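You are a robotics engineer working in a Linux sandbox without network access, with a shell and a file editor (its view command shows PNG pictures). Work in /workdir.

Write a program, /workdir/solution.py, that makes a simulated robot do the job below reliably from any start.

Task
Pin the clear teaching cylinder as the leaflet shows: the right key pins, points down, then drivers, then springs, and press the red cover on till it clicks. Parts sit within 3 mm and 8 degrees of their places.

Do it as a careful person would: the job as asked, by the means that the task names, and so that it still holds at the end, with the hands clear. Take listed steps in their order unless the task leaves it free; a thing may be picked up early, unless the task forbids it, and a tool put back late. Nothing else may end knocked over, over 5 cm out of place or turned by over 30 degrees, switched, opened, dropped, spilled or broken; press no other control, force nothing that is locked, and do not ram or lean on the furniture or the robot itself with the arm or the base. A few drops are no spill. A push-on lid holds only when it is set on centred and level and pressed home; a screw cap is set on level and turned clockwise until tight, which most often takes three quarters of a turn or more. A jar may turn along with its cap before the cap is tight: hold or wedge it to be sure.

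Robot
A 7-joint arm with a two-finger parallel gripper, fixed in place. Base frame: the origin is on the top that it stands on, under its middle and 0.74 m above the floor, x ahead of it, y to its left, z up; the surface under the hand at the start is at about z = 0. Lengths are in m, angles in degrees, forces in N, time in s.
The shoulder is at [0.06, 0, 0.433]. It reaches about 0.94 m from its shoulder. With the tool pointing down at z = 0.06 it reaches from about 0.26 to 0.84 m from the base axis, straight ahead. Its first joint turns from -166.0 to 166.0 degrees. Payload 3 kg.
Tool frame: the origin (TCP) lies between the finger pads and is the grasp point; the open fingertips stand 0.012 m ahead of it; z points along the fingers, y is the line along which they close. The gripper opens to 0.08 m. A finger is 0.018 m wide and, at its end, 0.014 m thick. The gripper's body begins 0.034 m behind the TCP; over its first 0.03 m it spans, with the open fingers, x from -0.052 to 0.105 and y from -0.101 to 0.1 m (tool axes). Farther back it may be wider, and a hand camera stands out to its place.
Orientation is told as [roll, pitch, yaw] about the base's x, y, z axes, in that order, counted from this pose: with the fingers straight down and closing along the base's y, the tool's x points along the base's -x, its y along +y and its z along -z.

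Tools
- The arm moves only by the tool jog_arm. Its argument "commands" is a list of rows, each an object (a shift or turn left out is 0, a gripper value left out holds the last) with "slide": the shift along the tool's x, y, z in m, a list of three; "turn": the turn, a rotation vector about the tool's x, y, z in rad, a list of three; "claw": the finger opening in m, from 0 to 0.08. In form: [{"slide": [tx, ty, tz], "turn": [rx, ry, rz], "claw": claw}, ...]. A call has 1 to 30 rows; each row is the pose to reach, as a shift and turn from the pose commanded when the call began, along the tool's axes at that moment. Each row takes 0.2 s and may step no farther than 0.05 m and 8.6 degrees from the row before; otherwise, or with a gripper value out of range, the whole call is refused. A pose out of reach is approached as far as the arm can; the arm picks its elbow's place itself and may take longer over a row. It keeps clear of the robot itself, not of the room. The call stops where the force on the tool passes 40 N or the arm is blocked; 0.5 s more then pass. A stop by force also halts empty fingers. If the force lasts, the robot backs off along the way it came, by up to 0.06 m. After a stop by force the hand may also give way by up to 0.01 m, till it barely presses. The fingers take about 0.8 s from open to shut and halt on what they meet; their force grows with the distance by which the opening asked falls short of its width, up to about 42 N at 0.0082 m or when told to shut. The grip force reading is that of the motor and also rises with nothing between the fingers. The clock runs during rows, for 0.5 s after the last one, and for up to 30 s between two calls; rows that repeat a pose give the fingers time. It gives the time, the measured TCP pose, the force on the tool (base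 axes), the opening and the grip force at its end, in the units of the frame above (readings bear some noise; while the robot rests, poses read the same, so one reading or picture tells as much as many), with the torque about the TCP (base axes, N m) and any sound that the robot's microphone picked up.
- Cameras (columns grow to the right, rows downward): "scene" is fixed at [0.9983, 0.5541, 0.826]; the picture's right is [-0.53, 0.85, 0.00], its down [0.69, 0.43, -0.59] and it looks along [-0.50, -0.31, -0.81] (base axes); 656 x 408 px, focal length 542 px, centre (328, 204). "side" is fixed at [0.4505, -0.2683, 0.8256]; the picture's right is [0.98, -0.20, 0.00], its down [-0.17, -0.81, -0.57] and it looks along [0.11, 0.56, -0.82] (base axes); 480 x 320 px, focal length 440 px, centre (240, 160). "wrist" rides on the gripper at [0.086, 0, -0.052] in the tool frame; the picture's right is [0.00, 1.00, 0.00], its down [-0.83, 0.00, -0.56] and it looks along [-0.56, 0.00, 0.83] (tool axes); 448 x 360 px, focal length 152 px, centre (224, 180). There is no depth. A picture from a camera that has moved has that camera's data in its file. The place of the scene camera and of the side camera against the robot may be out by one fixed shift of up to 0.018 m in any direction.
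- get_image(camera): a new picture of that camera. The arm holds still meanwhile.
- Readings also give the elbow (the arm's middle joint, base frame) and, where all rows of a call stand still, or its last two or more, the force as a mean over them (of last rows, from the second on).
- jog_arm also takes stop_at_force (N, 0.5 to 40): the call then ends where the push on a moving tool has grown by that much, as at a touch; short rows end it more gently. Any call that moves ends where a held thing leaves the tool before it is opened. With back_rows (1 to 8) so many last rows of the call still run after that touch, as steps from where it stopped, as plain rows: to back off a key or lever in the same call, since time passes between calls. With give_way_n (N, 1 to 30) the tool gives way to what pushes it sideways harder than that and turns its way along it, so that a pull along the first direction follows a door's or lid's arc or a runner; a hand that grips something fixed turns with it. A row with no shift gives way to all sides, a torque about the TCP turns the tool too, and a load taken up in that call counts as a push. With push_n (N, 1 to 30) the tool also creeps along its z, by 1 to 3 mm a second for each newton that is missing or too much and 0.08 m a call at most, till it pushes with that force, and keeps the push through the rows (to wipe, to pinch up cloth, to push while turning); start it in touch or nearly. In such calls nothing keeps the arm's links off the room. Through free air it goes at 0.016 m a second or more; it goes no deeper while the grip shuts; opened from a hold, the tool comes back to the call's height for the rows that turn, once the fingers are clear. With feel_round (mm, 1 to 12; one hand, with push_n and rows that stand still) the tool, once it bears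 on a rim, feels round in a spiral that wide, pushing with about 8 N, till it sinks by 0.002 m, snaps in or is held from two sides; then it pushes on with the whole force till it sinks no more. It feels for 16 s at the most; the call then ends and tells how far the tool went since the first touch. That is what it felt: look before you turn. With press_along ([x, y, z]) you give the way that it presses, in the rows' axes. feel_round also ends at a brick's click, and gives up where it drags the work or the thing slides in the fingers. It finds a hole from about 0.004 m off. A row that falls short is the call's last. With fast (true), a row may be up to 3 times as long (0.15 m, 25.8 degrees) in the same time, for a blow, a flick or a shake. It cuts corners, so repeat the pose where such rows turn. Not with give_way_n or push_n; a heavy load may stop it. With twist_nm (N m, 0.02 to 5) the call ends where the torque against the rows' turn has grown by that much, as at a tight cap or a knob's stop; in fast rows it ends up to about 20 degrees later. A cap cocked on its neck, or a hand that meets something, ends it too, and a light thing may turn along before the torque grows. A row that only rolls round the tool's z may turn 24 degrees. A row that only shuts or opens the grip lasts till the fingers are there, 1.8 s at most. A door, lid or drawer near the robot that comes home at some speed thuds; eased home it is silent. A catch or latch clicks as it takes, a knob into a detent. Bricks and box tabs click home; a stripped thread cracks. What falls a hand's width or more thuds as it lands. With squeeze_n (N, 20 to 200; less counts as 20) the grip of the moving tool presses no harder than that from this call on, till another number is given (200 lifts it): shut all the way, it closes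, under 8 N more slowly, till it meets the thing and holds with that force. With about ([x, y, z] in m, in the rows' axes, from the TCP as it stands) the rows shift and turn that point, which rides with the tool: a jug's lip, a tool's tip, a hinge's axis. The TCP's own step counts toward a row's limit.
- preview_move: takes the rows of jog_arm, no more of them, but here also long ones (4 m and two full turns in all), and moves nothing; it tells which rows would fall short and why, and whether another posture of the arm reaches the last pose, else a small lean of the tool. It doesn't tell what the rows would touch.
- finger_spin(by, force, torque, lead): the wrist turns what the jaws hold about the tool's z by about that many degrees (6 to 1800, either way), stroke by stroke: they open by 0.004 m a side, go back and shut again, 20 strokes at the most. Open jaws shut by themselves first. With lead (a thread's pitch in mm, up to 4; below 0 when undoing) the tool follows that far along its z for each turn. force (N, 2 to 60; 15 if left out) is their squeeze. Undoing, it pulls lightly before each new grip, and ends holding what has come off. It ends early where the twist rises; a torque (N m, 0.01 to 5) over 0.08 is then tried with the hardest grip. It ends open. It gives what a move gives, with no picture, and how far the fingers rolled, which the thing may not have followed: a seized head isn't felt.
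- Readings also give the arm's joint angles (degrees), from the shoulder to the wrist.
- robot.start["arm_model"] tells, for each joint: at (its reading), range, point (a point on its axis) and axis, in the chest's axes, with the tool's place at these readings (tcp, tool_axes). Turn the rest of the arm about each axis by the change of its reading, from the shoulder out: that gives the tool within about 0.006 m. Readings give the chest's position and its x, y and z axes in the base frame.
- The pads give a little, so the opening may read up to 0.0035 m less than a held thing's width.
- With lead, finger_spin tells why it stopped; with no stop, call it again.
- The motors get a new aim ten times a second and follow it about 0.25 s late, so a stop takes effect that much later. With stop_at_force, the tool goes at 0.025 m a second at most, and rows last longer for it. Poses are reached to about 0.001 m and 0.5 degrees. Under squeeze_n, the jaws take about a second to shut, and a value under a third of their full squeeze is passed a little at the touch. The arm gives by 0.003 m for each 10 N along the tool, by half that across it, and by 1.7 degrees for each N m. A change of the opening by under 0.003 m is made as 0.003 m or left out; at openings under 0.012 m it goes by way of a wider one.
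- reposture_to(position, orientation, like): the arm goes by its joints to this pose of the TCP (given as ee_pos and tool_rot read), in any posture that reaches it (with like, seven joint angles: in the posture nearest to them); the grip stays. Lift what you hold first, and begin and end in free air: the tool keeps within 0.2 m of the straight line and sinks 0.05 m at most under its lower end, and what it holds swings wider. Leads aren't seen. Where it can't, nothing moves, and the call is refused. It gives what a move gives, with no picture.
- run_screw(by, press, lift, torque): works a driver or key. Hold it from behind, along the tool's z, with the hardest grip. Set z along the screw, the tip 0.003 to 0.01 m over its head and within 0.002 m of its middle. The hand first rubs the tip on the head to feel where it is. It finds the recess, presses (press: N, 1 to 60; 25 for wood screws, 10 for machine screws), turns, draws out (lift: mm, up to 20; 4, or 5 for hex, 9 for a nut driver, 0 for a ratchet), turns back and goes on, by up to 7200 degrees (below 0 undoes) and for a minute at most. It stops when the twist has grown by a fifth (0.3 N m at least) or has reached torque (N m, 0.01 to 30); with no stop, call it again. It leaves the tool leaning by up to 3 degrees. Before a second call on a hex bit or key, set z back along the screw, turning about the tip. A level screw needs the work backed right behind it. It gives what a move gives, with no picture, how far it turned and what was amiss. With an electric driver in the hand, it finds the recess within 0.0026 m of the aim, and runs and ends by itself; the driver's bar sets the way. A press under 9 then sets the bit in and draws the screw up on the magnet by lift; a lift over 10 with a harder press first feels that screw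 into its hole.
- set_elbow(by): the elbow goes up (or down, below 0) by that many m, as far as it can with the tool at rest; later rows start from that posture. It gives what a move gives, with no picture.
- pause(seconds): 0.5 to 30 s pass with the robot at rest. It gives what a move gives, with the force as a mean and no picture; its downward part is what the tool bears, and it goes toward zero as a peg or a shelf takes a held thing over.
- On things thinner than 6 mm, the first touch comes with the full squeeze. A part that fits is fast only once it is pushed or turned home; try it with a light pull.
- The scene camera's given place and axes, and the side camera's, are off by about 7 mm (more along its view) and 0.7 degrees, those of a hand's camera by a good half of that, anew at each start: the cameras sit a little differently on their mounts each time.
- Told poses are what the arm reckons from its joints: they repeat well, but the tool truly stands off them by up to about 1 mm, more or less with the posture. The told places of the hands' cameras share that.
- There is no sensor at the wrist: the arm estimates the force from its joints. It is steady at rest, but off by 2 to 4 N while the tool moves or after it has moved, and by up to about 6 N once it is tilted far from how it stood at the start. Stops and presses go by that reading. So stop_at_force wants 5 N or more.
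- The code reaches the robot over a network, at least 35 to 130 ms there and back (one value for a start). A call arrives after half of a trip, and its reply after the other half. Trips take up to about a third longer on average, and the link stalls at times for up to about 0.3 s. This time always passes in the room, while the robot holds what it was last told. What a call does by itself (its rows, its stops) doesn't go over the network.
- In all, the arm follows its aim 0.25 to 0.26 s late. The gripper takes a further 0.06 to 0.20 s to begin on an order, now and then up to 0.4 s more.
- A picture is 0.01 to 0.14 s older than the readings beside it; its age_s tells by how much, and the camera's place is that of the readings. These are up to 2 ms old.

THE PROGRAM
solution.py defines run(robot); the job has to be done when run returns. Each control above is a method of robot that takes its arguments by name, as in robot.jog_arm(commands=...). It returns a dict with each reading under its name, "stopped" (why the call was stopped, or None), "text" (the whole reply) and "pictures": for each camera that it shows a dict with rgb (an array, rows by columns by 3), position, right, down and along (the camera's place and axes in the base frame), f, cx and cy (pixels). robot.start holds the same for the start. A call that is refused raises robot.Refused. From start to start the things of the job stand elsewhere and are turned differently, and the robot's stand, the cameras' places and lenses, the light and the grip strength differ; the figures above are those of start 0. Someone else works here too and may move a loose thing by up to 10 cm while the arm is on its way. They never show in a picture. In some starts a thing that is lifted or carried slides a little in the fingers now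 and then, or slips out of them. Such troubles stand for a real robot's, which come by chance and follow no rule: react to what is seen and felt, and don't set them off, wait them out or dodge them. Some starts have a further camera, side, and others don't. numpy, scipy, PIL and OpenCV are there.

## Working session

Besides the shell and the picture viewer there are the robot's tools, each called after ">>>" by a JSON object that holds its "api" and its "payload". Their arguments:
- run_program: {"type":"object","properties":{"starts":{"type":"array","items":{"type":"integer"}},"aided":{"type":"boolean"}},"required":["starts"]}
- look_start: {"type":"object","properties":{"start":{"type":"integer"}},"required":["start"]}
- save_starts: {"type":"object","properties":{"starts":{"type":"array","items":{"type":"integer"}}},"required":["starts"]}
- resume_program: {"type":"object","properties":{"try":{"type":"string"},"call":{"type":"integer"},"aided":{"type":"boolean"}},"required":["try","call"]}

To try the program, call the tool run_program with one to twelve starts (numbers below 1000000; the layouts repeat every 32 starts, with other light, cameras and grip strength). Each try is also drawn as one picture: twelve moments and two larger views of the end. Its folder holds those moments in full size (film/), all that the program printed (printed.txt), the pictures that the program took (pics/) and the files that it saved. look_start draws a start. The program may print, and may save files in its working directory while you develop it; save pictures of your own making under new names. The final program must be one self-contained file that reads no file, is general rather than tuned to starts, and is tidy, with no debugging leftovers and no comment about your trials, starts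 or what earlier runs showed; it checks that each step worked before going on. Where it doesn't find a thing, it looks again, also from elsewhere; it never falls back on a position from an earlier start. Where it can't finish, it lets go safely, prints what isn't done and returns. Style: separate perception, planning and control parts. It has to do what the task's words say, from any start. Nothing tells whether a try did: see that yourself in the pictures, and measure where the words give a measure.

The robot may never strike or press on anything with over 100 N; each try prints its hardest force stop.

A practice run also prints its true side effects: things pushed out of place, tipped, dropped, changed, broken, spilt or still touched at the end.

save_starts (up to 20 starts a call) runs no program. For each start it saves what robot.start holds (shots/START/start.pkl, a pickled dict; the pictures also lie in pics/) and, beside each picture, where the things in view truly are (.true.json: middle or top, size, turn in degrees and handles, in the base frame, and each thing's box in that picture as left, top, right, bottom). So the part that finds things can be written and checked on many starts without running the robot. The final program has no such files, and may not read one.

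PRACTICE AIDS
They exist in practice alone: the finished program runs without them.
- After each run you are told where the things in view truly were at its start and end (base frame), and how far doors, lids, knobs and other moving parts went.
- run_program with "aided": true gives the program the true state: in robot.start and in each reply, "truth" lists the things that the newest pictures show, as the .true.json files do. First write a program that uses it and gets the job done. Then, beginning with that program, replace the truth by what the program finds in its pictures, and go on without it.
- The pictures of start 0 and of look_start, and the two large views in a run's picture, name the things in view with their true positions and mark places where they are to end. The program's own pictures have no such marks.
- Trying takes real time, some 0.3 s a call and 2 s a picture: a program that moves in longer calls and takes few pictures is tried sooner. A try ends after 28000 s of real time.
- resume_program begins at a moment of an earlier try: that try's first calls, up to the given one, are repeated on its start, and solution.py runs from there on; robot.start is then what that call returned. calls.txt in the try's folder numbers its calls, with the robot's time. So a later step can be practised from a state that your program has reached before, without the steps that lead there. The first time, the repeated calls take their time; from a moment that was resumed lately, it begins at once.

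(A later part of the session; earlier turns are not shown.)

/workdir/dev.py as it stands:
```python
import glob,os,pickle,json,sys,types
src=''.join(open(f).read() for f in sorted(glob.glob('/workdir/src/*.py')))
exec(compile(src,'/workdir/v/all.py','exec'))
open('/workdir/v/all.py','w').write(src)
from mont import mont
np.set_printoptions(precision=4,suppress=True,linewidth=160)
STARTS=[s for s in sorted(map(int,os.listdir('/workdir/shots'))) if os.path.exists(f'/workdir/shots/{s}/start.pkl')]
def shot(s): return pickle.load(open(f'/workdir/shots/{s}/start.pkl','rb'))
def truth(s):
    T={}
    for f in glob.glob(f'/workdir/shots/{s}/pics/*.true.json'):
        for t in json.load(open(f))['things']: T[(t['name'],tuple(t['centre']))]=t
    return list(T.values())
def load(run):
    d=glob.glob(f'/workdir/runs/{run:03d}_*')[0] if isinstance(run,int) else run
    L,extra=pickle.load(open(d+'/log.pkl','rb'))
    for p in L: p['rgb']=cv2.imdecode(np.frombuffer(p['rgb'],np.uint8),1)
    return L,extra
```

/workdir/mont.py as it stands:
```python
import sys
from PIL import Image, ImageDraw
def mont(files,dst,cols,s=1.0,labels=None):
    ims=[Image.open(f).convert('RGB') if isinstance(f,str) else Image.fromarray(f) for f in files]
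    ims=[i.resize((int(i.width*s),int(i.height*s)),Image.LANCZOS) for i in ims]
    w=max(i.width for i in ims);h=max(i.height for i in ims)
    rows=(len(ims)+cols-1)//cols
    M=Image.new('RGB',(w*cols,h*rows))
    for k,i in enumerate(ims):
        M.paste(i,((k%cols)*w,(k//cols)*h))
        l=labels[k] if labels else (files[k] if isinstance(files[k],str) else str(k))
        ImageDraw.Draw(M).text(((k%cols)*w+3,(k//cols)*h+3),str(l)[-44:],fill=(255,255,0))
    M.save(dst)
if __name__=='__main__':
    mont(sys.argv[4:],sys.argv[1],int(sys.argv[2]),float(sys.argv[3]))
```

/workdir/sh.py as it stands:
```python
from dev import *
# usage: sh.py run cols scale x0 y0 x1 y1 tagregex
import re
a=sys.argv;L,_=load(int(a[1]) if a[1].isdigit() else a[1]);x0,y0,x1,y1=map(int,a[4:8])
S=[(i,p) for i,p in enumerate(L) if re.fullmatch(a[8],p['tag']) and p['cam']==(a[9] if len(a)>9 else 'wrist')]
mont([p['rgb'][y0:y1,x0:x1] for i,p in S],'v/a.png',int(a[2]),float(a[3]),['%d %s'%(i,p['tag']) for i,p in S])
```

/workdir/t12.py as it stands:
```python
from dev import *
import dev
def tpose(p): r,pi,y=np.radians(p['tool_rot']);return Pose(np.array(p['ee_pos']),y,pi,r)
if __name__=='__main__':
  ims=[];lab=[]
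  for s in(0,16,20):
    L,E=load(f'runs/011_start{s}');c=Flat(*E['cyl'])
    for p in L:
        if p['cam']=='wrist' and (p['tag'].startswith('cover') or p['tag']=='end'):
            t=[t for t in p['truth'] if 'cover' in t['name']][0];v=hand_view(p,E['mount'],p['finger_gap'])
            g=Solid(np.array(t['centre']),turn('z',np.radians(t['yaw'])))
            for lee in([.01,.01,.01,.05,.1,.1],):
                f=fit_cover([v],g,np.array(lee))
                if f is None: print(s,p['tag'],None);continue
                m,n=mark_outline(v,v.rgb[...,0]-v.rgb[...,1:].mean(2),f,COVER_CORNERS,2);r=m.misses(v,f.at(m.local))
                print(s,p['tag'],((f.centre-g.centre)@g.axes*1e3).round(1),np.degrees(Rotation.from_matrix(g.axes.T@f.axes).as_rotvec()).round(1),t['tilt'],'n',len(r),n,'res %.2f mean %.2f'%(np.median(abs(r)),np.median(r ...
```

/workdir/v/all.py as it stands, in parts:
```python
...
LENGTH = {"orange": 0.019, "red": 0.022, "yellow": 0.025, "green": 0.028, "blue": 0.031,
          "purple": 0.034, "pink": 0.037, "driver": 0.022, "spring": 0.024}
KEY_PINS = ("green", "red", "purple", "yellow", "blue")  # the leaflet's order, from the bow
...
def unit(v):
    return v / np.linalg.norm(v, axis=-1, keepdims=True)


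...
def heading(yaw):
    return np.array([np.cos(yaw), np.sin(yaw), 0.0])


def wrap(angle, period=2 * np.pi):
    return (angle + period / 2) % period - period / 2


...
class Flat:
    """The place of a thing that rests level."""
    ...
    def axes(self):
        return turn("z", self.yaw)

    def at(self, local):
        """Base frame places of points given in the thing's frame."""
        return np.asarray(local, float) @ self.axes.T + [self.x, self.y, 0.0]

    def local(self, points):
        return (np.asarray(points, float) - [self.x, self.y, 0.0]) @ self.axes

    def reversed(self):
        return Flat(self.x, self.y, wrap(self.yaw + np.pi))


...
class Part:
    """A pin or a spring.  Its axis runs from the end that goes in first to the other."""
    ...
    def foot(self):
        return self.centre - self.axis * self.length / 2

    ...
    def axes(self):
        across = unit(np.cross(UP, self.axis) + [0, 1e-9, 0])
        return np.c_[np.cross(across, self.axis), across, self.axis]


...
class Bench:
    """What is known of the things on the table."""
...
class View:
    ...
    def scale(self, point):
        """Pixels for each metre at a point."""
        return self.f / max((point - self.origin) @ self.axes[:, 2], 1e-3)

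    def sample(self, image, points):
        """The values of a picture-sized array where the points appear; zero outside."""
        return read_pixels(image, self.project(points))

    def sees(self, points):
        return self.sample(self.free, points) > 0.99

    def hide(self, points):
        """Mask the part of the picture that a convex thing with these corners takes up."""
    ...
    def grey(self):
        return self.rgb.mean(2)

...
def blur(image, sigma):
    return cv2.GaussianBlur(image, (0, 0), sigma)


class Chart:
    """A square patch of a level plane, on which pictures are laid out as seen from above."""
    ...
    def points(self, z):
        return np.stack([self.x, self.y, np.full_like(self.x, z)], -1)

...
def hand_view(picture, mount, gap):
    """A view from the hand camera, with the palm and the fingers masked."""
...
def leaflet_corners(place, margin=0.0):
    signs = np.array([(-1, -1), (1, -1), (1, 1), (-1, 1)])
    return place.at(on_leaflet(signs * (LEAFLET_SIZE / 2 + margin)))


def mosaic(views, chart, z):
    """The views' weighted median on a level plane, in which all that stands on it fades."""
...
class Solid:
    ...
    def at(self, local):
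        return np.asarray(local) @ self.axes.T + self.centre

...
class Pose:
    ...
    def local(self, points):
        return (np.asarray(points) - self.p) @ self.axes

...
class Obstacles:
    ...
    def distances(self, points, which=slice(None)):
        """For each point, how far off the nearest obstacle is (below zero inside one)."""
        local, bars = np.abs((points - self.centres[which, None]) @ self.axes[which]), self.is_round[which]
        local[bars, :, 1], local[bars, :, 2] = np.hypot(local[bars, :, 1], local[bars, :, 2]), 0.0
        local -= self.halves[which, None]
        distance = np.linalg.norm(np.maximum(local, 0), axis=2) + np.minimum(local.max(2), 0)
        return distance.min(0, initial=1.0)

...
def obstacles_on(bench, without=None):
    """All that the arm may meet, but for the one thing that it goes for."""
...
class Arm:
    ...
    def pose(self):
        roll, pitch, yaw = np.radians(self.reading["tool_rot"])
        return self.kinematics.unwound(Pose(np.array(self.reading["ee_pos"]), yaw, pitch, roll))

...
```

View /workdir/start0/pics/000_scene.png

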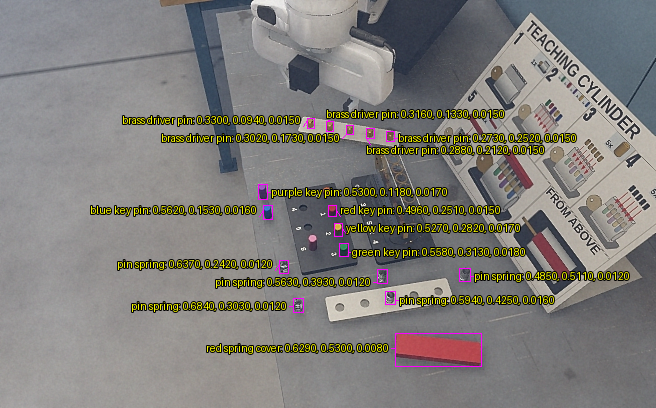

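```bash
cd /workdir && cat > t20.py <<'E'
from dev import *
import collections
for s in STARTS:
    T=truth(s)
    print(s,sorted(collections.Counter(t['name'].split()[0] for t in T).items()))
E
python3 t20.py | cut -c1-150; python3 sh.py runs/011_start0 4 1.0 0 0 448 360 'cal'
```

```text
0 [('blue', 1), ('brass', 5), ('green', 1), ('pin', 5), ('purple', 1), ('red', 2), ('yellow', 1)]
1 [('blue', 1), ('brass', 5), ('green', 1), ('pin', 5), ('purple', 1), ('red', 2), ('yellow', 1)]
2 [('blue', 1), ('brass', 5), ('green', 1), ('pin', 5), ('purple', 1), ('red', 2), ('yellow', 1)]
3 [('blue', 1), ('brass', 5), ('green', 1), ('pin', 5), ('purple', 1), ('red', 2), ('yellow', 1)]
4 [('blue', 1), ('brass', 5), ('green', 1), ('pin', 5), ('purple', 1), ('red', 2), ('yellow', 1)]
5 [('blue', 1), ('brass', 5), ('green', 1), ('pin', 5), ('purple', 1), ('red', 2), ('yellow', 1)]
7 [('blue', 1), ('brass', 5), ('green', 1), ('pin', 5), ('purple', 1), ('red', 2), ('yellow', 1)]
8 [('blue', 1), ('brass', 5), ('green', 1), ('pin', 5), ('purple', 1), ('red', 2), ('yellow', 1)]
9 [('blue', 1), ('brass', 5), ('green', 1), ('pin', 5), ('purple', 1), ('red', 2), ('yellow', 1)]
10 [('blue', 1), ('brass', 5), ('green', 1), ('pin', 5), ('purple', 1), ('red', 2), ('yellow', 1)]
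11 [('blue', 1), ('brass', 5), ('green', 1), ('pin', 5), ('purple', 1), ('red', 2), ('yellow', 1)]
12 [('blue', 1), ('brass', 5), ('green', 1), ('pin', 5), ('purple', 1), ('red', 2), ('yellow', 1)]
13 [('blue', 1), ('brass', 5), ('green', 1), ('pin', 5), ('purple', 1), ('red', 2), ('yellow', 1)]
14 [('blue', 1), ('brass', 5), ('green', 1), ('pin', 5), ('purple', 1), ('red', 2), ('yellow', 1)]
15 [('blue', 1), ('brass', 5), ('green', 1), ('pin', 5), ('purple', 1), ('red', 2), ('yellow', 1)]
16 [('blue', 1), ('brass', 5), ('green', 1), ('pin', 5), ('purple', 1), ('red', 2), ('yellow', 1)]
17 [('blue', 1), ('brass', 5), ('green', 1), ('pin', 5), ('purple', 1), ('red', 2), ('yellow', 1)]
18 [('blue', 1), ('brass', 5), ('green', 1), ('pin', 5), ('purple', 1), ('red', 2), ('yellow', 1)]
19 [('blue', 1), ('brass', 5), ('green', 1), ('pin', 5), ('purple', 1), ('red', 2), ('yellow', 1)]
20 [('blue', 1), ('brass', 5), ('green', 1), ('pin', 5), ('purple', 1), ('red', 2), ('yellow', 1)]
21 [('blue', 1), ('brass', 5), ('green', 1), ('pin', 5), ('purple', 1), ('red', 2), ('yellow', 1)]
38 [('blue', 1), ('brass', 5), ('green', 1), ('pin', 5), ('purple', 1), ('red', 2), ('yellow', 1)]
```

View /workdir/v/a.png

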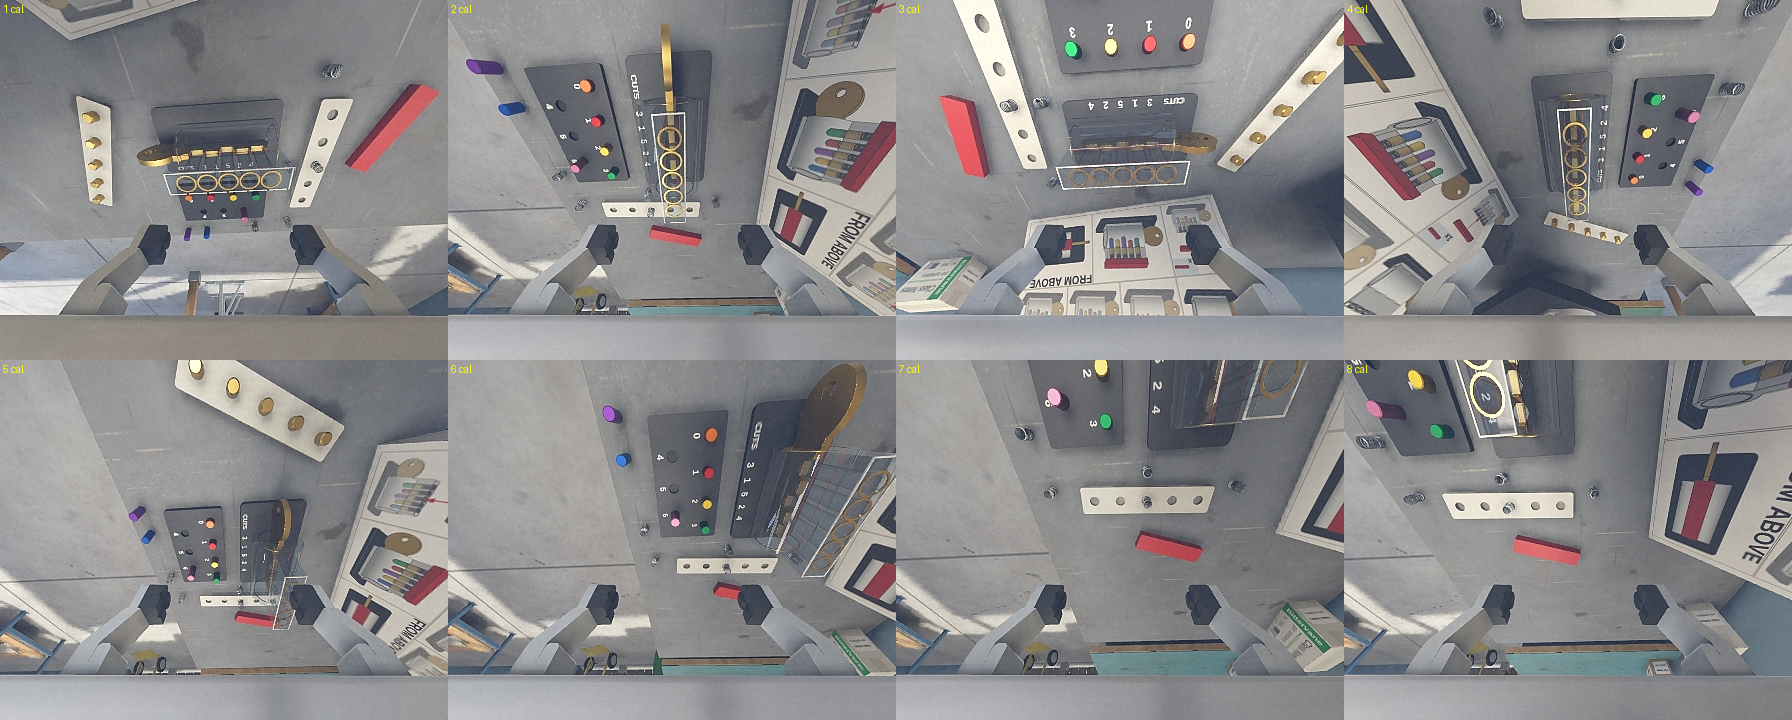

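```bash
cd /workdir && cat > t21.py <<'E'
from dev import *
C=pickle.load(open('v/cals.pkl','rb'))
ims=[];lab=[]
for s,(d,m,c) in C.items():
    L,_=load(d);c=Flat(*c)
    W=[p for p in L if p['cam']=='wrist']
    u,v=np.meshgrid(np.arange(-.11,.09,.0005),np.arange(-.01,-.2,-.0005)[:110])
    pts=c.at(np.stack([u,v,0*u+.01],-1))
    V=[hand_view(p,m,.08) for p in W]
    q=c.at([0,-.045,.01])
    V=[v for v in V if v.sees(pts).mean()>.9 and c.local(v.origin)[1]<-.03]
    v=max(V,key=lambda v:v.scale(q))
    ims.append(np.clip(v.sample(v.rgb,pts),0,255).astype(np.uint8));lab.append(s)
mont(ims,'v/b.png',4,1,lab)
E
python3 t21.py;  python3 sh.py runs/011_start20 6 1.3 110 50 340 300 '(above|pre) (0|3|5|10|11|14)|hover (0|3|5|10|11|14)'
```

```text
(no output)
```

View /workdir/v/b.png

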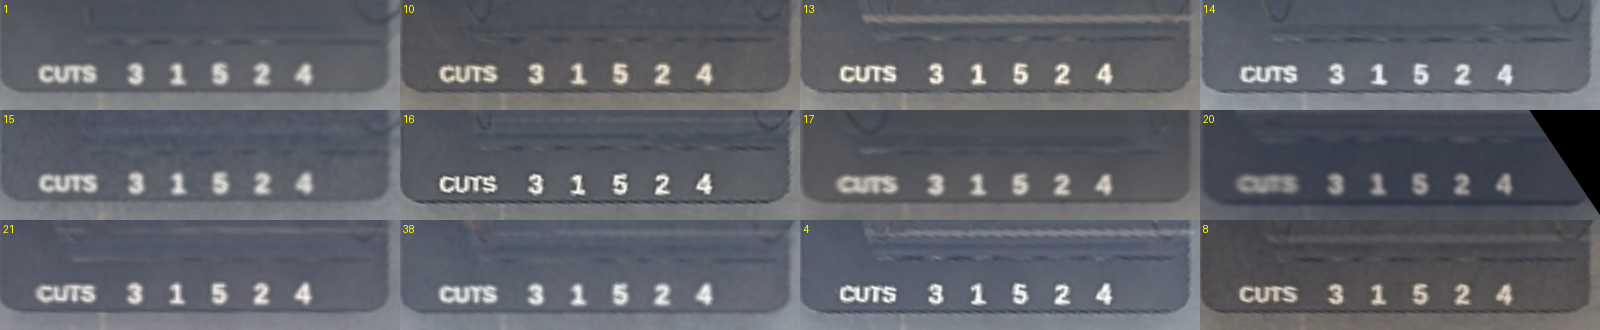

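View /workdir/v/a.png

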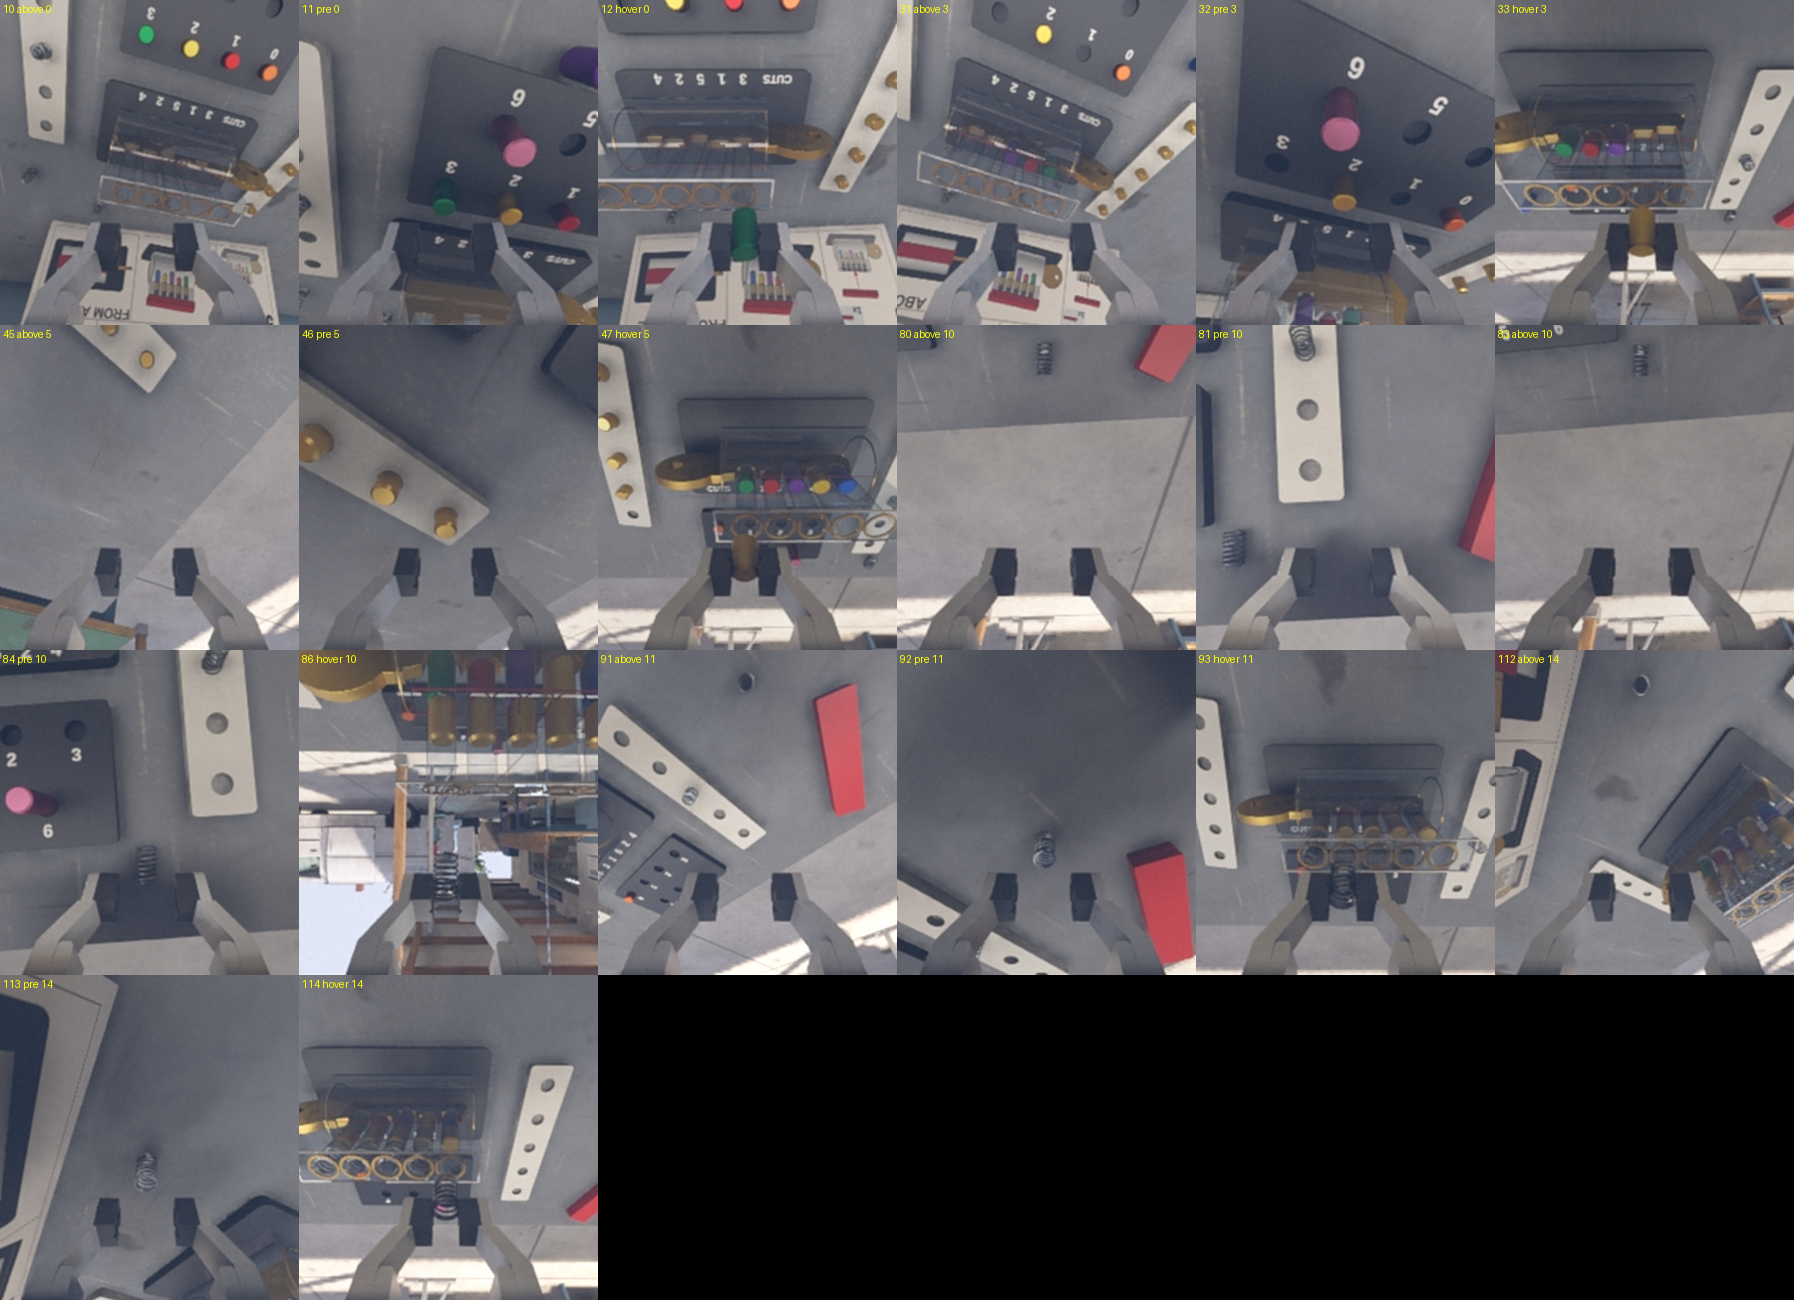

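```bash
cd /workdir && cat > t22.py <<'E'
from dev import *
ims=[];lab=[]
for s in(0,16,21):
    L,E=load(f'runs/011_start{s}')
    for tag in('hover 0','hover 2','hover 3','hover 6','hover 11','pre 2','pre 3','pre 6','pre 12'):
        p=[p for p in L if p['tag']==tag][-1]
        y0=195 if 'hover' in tag else 150
        ims.append(p['rgb'][y0:y0+80,194:254]);lab.append(f'{s} {tag}')
mont(ims,'v/a.png',9,3.4,lab)
E
python3 t22.py
```

```text
(no output)
```

View /workdir/v/a.png

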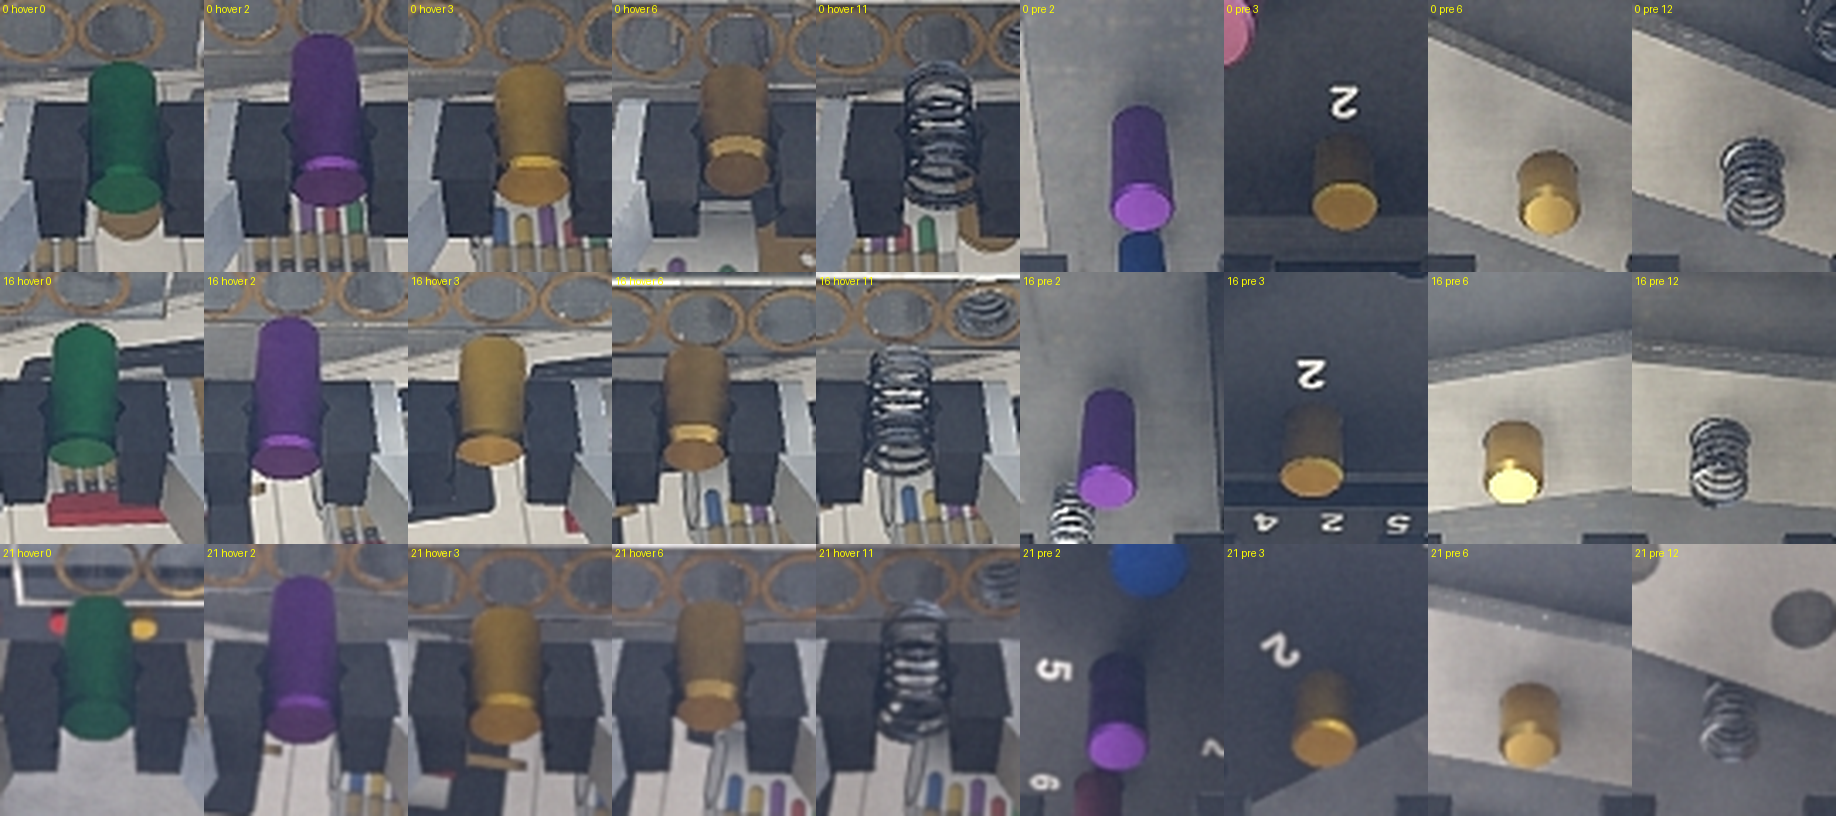

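```bash
cd /workdir && cat > data.py <<'E'
from dev import *
from t12 import tpose
C=pickle.load(open('v/cals.pkl','rb'));F=pickle.load(open('v/fix.pkl','rb'))
def tpart(t):
    k=t['name'].split()[0];k={'brass':'driver','pin':'spring'}.get(k,k)
    p=Part(k,np.array(t['centre']))
    if t['tilt']>20: p.axis=heading(np.radians(t["yaw"]+90))
    return p
def tparts(T): return [tpart(t) for t in T if 'cover' not in t['name']]
def survey(s):
    d,m,c=C[s];f=F[s];L,_=load(d)
    B=Bench(Flat(*c),Flat(*f['leaflet']),[Flat(*t) for t in f['trays']],[Flat(*t) for t in f['strips']],Flat(*f['cover']),tparts(truth(s)))
    W=[p for p in L if p['cam']=='wrist']
    V=[hand_view(p,m,p['finger_gap']) for p in W]
    return B,V,W
E
cat > t23.py <<'E'
from data import *
import collections
for s in C:
    B,V,W=survey(s)
    if s==1: print([(w['tag'],(B.cylinder.local(v.origin)*1e3).round()) for v,w in zip(V,W)])
    t=B.trays[0]
    if t.local([B.cylinder.x,B.cylinder.y,0])[1]<0: t=t.reversed()
    print(s,[(p.kind[0],*(t.local(p.centre)[:2]*1e3).round().astype(int).tolist()) for p in B.parts if p.foot[2]>.003 and p.kind in KEY_PINS],[[(p.kind[0],*(st.local(p.centre)[:2]*1e3).round().astype(int).tolist()) for p in B.parts if p.foot[2]>.003 and abs(st.local(p.centre)[1])<.01 and abs(st.local(p.centre)[0])<.1][:2] for st in B.strips])
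E
python3 t23.py
```

```text
[('over', array([-77.,  22., 357.])), ('cal', array([ 37.,  74., 247.])), ('cal', array([-79.,  37., 247.])), ('cal', array([-42., -79., 247.])), ('cal', array([ 74., -42., 248.])), ('survey', array([-238.,  -59.,  267.])), ('survey', array([-200.,   67.,  267.])), ('survey', array([ -45., -126.,  267.])), ('survey', array([ 141., -106.,  267.])), ('survey', array([108.,  54., 267.]))]
1 [('g', 64, 28), ('r', -24, 28), ('y', 20, 28)] [[('d', -84, 2), ('d', -41, 2)], [('s', -42, 1), ('s', 0, 1)]]
10 [('g', 66, 25), ('r', -22, 26), ('y', 22, 25)] [[('d', -85, 1), ('d', -43, 1)], [('s', -45, 1), ('s', -3, 0)]]
13 [('g', 64, 28), ('r', -23, 28), ('y', 20, 28)] [[('d', 83, -1), ('d', 40, -1)], [('s', 43, 1)]]
14 [('g', 66, 29), ('r', -22, 28), ('y', 23, 28)] [[('s', 1, 0), ('s', 43, 0)], [('d', -83, 0), ('d', -41, 0)]]
15 [('g', 64, 27), ('r', -24, 27), ('y', 20, 27)] [[('d', -85, 1), ('d', -43, 1)], [('s', 41, 1)]]
16 [('g', 66, 27), ('r', -21, 26), ('y', 23, 27)] [[('d', -85, -1), ('d', -43, -1)], [('s', -44, -1), ('s', -2, -1)]]
17 [('g', 67, 27), ('r', -21, 28), ('p', 2, -22), ('y', 23, 28)] [[('s', 42, 1)], [('d', 83, 2), ('d', 41, 2)]]
20 [('g', 67, 26), ('r', -21, 27), ('y', 23, 26)] [[('s', 0, 1)], [('d', 85, 2), ('d', 42, 2)]]
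21 [('r', -21, 28), ('p', 1, -22), ('y', 23, 28), ('b', -43, -22)] [[('s', -83, 0), ('s', -42, 0)], [('d', -83, -1), ('d', -41, 0)]]
38 [('g', 65, 27), ('r', -23, 27), ('y', 21, 27)] [[('s', -2, 1)], [('d', -42, 1), ('d', 0, 2)]]
4 [('r', -25, 27), ('y', 20, 27)] [[('s', -41, 2), ('s', 1, 2)], [('d', -84, 1), ('d', -43, 1)]]
8 [('g', 65, 26), ('r', -23, 28), ('y', 21, 27)] [[('s', -42, 2), ('s', 0, 2)], [('d', -85, 2), ('d', -42, 1)]]
```

```bash
cd /workdir && cat >> data.py <<'E'
def decoys(B):
    t=B.trays[0]
    if t.local([B.cylinder.x,B.cylinder.y,0])[1]<0: t=t.reversed()
    return [Part('orange',t.at([-.066,.027,.004+.0095])),Part('pink',t.at([.044,-.022,.004+.0185]))]
def full(s,run='011'):
    L,E=load(f'runs/{run}_start{s}')
    B=Bench(Flat(*E['cyl']),Flat(*E['leaflet']),[Flat(*t) for t in E['trays']],[Flat(*t) for t in E['strips']],None,tparts(truth(s)))
    return B,[p for p in L if p['cam']=='wrist'],E['mount']
E
cat > t24.py <<'E'
from data import *
import matplotlib
E
python3 t24.py 2>&1 | tail -1
cat > t24.py <<'E'
from data import *
rows=[]
def grab(s,v,parts,B,close):
    rgb=v.rgb;ref=np.median((rgb/(rgb.mean(2,keepdims=True)+1))[v.free>0],0)
    for p in parts:
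        if p.centre[2]>.05: continue
        pts=np.array([p.head,p.head-.005*p.axis,p.head-.010*p.axis])
        if not v.sees(pts).all(): continue
        ray=p.head+np.linspace(0,1,80)[:,None]*(v.origin-p.head)
        if obstacles_on(Bench(B.cylinder)).distances(ray[3:]).min()<.004: continue
        if v.scale(p.centre)<450: continue
        c=v.sample(rgb,pts).mean(0)/ref
        rows.append((s,p.kind,close,*c))
for s in C:
    B,V,W=survey(s)
    for v in V: grab(s,v,B.parts+decoys(B),B,0)
for s in(0,16,20,21):
    B,W,m=full(s)
    for p in W:
        if p['tag'][:3] in('pre','abo'): grab(s,hand_view(p,m,p['finger_gap']),tparts(p['truth'])+decoys(B),B,1)
pickle.dump(rows,open('v/col.pkl','wb'))
for k in LENGTH:
    R=np.array([r[3:] for r in rows if r[1]==k]);r,g,b=R.T
    a,bb=r-(g+b)/2,(g-b)*.866
    h=np.degrees(np.arctan2(bb,a));m=np.degrees(np.arctan2(bb.mean(),a.mean()));h=m+wrap(h-m,360)
    print(k,len(R),'hue',np.percentile(h,[1,5,25,50,75,95,99]).round(),'sat',np.percentile(np.hypot(a,bb)/(R.max(1)),[1,5,50,95,99]).round(2),'max',np.percentile(R.max(1),[5,50,95]).round())
for s in sorted({r[0] for r in rows}):
    o=[]
    for k in('red','orange','driver','yellow'):
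        R=np.array([r[3:] for r in rows if r[1]==k and r[0]==s]);r,g,b=R.T
        a,bb=r-(g+b)/2,(g-b)*.866
        o.append('%s %.0f±%.0f %.2f±%.2f'%(k,np.median(np.degrees(np.arctan2(bb,a))),np.std(np.degrees(np.arctan2(bb,a))),np.median(np.hypot(a,bb)/R.max(1)),np.std(np.hypot(a,bb)/R.max(1))))
    print(s,*o,sep=' | ')
E
python3 t24.py
```

```text
ModuleNotFoundError: No module named 'matplotlib'
orange 151 hue [ 3.  7. 17. 22. 25. 31. 33.] sat [0.31 0.39 0.5  0.61 0.62] max [132. 227. 260.]
red 100 hue [-19. -14.  -5.  -3.  -2.  -1.  -0.] sat [0.42 0.45 0.6  0.67 0.67] max [104. 205. 261.]
yellow 100 hue [35. 36. 47. 50. 55. 60. 63.] sat [0.23 0.31 0.5  0.64 0.66] max [122. 224. 261.]
green 82 hue [142. 142. 143. 146. 148. 154. 166.] sat [0.45 0.49 0.57 0.61 0.62] max [108. 166. 223.]
blue 97 hue [-147. -145. -143. -141. -140. -140. -139.] sat [0.52 0.56 0.61 0.64 0.65] max [124. 170. 243.]
purple 68 hue [-95. -92. -89. -86. -81. -77. -76.] sat [0.38 0.41 0.45 0.48 0.48] max [112. 152. 224.]
pink 124 hue [-42. -32. -27. -25. -22. -18. -16.] sat [0.09 0.17 0.3  0.34 0.35] max [133. 184. 260.]
driver 454 hue [31. 33. 37. 40. 44. 56. 60.] sat [0.11 0.24 0.39 0.45 0.47] max [126. 174. 257.]
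spring 515 hue [-319. -316. -149. -141. -137.    1.   38.] sat [0.   0.01 0.05 0.2  0.28] max [ 76. 112. 158.]
0 | red -8±7 0.56±0.08 | orange 15±7 0.48±0.04 | driver 37±4 0.39±0.04 | yellow 43±9 0.41±0.06
1 | red -3±2 0.59±0.04 | orange 24±4 0.50±0.09 | driver 43±5 0.41±0.08 | yellow 50±3 0.55±0.13
4 | red -4±2 0.60±0.03 | orange 22±3 0.46±0.07 | driver 43±6 0.40±0.08 | yellow 52±4 0.48±0.10
8 | red -3±2 0.61±0.03 | orange 23±2 0.44±0.07 | driver 42±10 0.40±0.08 | yellow 54±5 0.43±0.11
10 | red -4±2 0.63±0.04 | orange 21±3 0.51±0.06 | driver 42±9 0.39±0.09 | yellow 50±4 0.52±0.10
13 | red -4±2 0.60±0.02 | orange 22±4 0.48±0.07 | driver 41±7 0.38±0.06 | yellow 48±6 0.51±0.10
14 | red -2±2 0.57±0.06 | orange 27±5 0.41±0.11 | driver 43±5 0.40±0.13 | yellow 52±2 0.40±0.12
15 | red -3±2 0.63±0.04 | orange 23±3 0.54±0.06 | driver 42±4 0.40±0.03 | yellow 50±3 0.57±0.08
16 | red -2±6 0.60±0.08 | orange 22±9 0.47±0.05 | driver 39±7 0.38±0.05 | yellow 51±9 0.41±0.09
17 | red -3±2 0.60±0.03 | orange 23±4 0.49±0.07 | driver 41±5 0.39±0.08 | yellow 52±5 0.45±0.14
20 | red -4±6 0.63±0.09 | orange 17±6 0.54±0.05 | driver 37±4 0.39±0.04 | yellow 49±7 0.53±0.08
21 | red -4±3 0.61±0.06 | orange 18±8 0.52±0.04 | driver 36±7 0.39±0.04 | yellow 49±7 0.55±0.06
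38 | red -2±2 0.61±0.03 | orange 24±3 0.49±0.06 | driver 42±6 0.40±0.08 | yellow 49±4 0.51±0.09
```

```bash
cd /workdir && cat > t25.py <<'E'
from data import *
def hide_fix(v,B):
    v.hide(leaflet_corners(B.leaflet,.015))
    c=B.cylinder
    v.hide(c.at(np.array(list(itertools.product((-.064,.064),(-.015,.015),(.05,.13))))))
    a=np.linspace(0,2*np.pi,12,endpoint=False)
    v.hide(c.at(np.array([[x,.041*np.cos(t),.05+.041*np.sin(t)] for x in(-.069,.069) for t in a])))
    v.hide(c.at(np.array([[-.099+.036*np.cos(t),y,.049+.036*np.sin(t)] for y in(-.006,.006) for t in a])))
def wire(v,k):
    g=np.log(v.grey+10)
    K=cv2.getStructuringElement(cv2.MORPH_ELLIPSE,(k,k))
    return cv2.morphologyEx(g,cv2.MORPH_CLOSE,K)-cv2.morphologyEx(g,cv2.MORPH_OPEN,K)
def vote(V,ims,chart,z,q=.5):
    P=chart.points(z);val=np.array([v.sample(i,P) for v,i in zip(V,ims)])
    w=np.array([v.sees(P)/np.maximum((P-v.origin)@v.axes[:,2],.05)**2*unit(P-v.origin)[...,2]**2 for v in V])
    o=np.argsort(val,0);sh=np.cumsum(np.take_along_axis(w,o,0),0)
    mid=np.take_along_axis(o,(sh<sh[-1]*q).sum(0)[None],0)
    return np.take_along_axis(val,mid,0)[0]*(sh[-1]>0)
if __name__=='__main__':
  ims=[];lab=[]
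  for s in(10,16,20,21):
    B,V,W=survey(s)
    for v in V: hide_fix(v,B)
    ch=Chart(B.cylinder.at([.1,-.05,0]),.22,.001)
    ims.append(np.clip(mosaic(V,ch,.011)[0],0,255).astype(np.uint8)[::-1])
    for f in(lambda v:wire(v,3),lambda v:wire(v,5),lambda v:np.abs(np.log(v.grey+10)-np.log(cv2.medianBlur(v.grey.astype(np.uint8),21)+10.)).astype(np.float32)):
        e=vote(V,[blur(f(v),.8) for v in V],ch,.011,.3)
        im=np.repeat(np.clip(e*700,0,255).astype(np.uint8)[...,None],3,2).copy()
        for p in B.parts:
            if p.kind=='spring': cv2.circle(im,tuple(((p.centre[:2]-ch.corner)/ch.cell).astype(int).tolist()),16,(0,255,0))
        ims.append(im[::-1])
    lab+=[s]*4
  mont(ims,'v/a.png',4,.9,lab)
E
python3 t25.py
```

```text
(no output)
```

View /workdir/v/a.png

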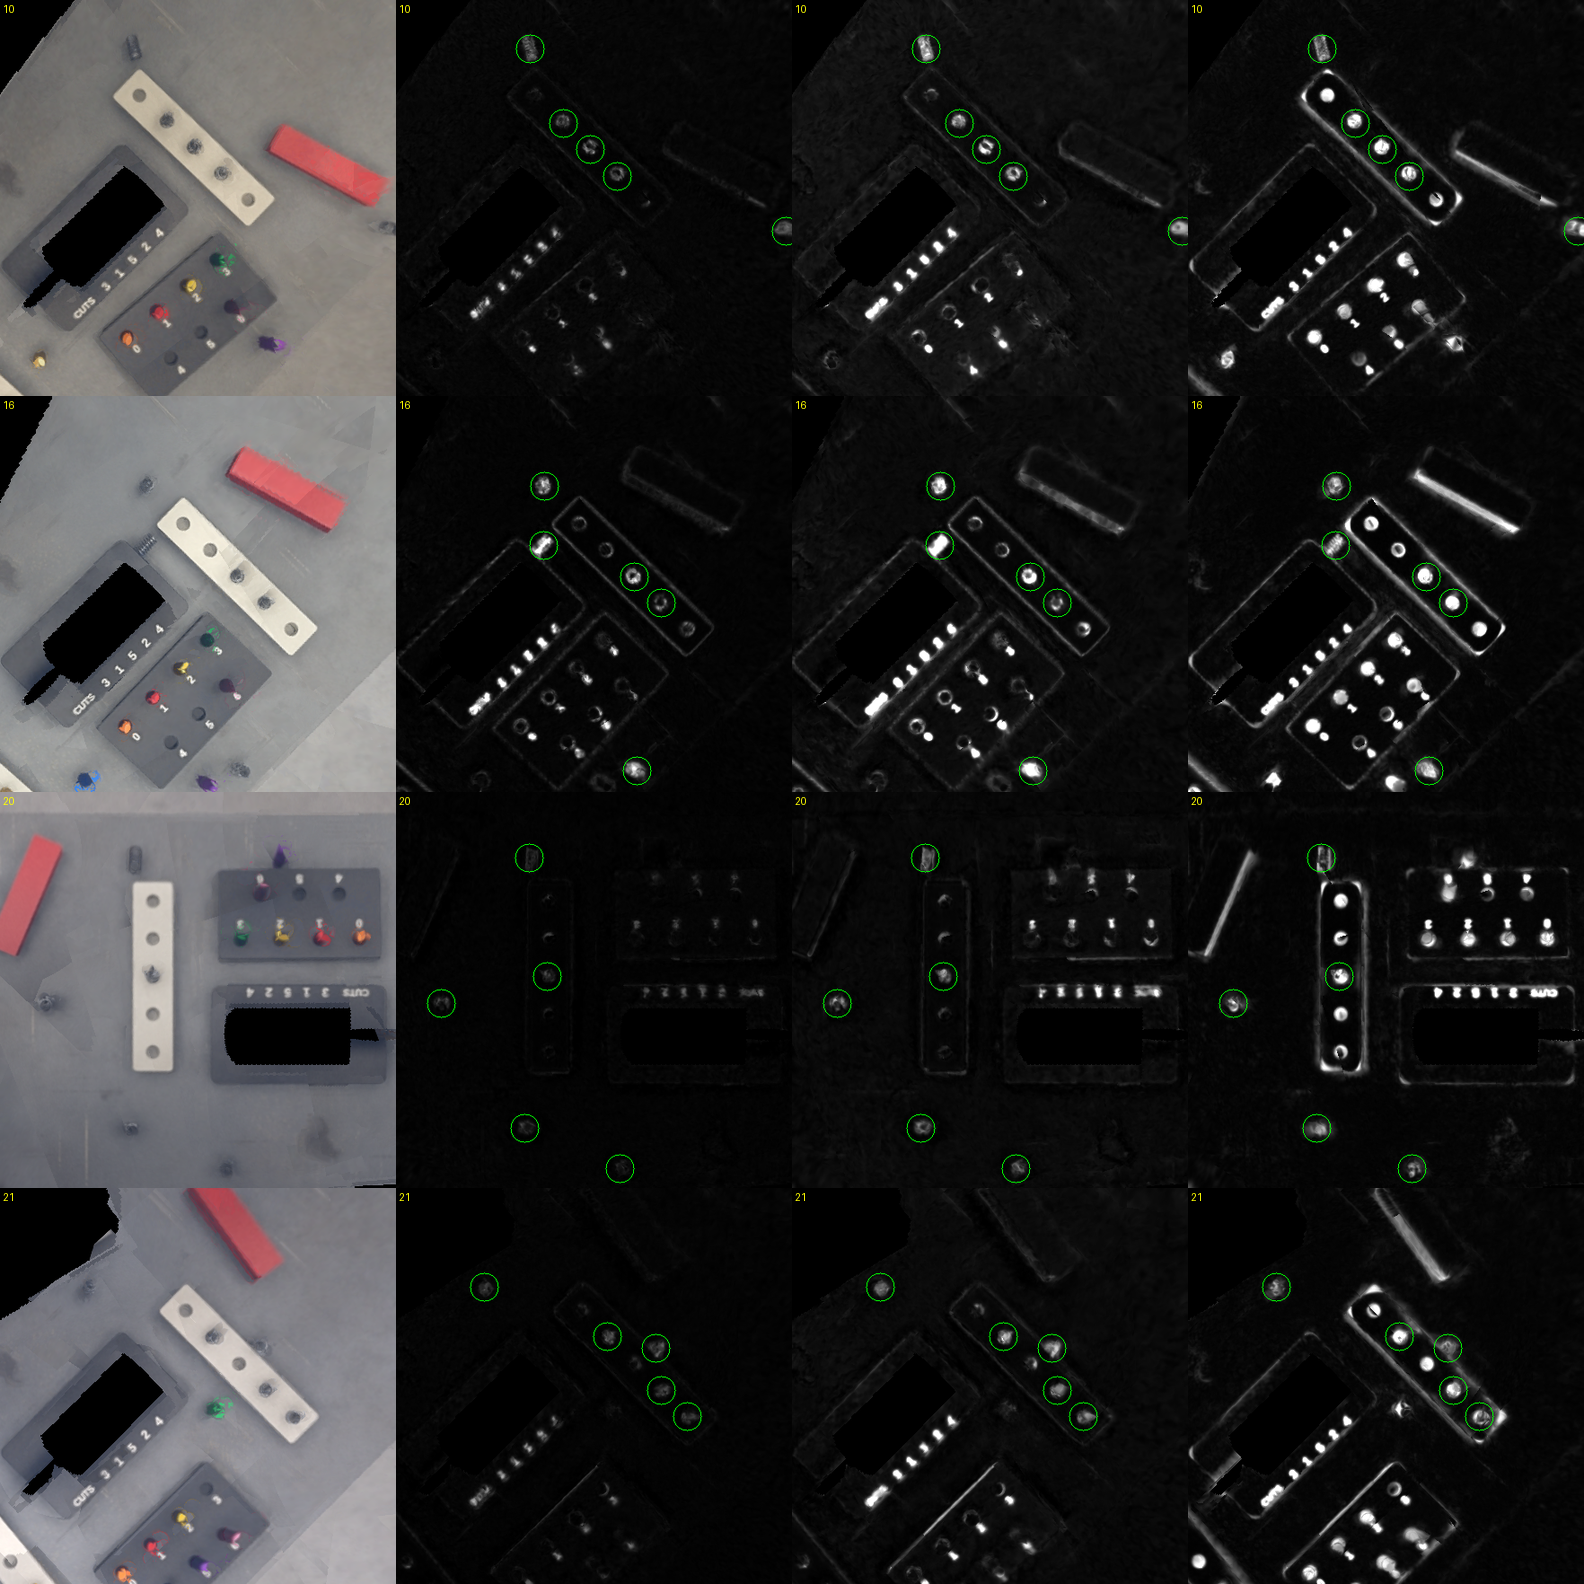

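```bash
cd /workdir && cat > t26.py <<'E'
from data import *
ims=[];lab=[]
for s in(16,20):
    B,W,m=full(s)
    for p in W:
        if abs(p['tool_rot'][1])>45 and p['tag'][:2] in('ho','af'):
            v=hand_view(p,m,p['finger_gap'])
            u,z=np.meshgrid(np.arange(-.07,.07,.0002),np.arange(.16,.03,-.0002))
            im=np.clip(v.sample(v.rgb,B.cylinder.at(np.stack([u,0*u,z],-1))),0,255).astype(np.uint8)
            for zz in range(40,160,10): cv2.line(im,(0,int((160-zz)/.2)),(12,int((160-zz)/.2)),(255,255,0));cv2.putText(im,str(zz),(14,int((160-zz)/.2)+4),0,.4,(255,255,0))
            ims.append(im);lab.append(f"{s} {p['tag']} {p['tool_rot']}")
mont(ims,'v/a.png',4,.66,lab)
E
python3 t26.py
```

```text
(no output)
```

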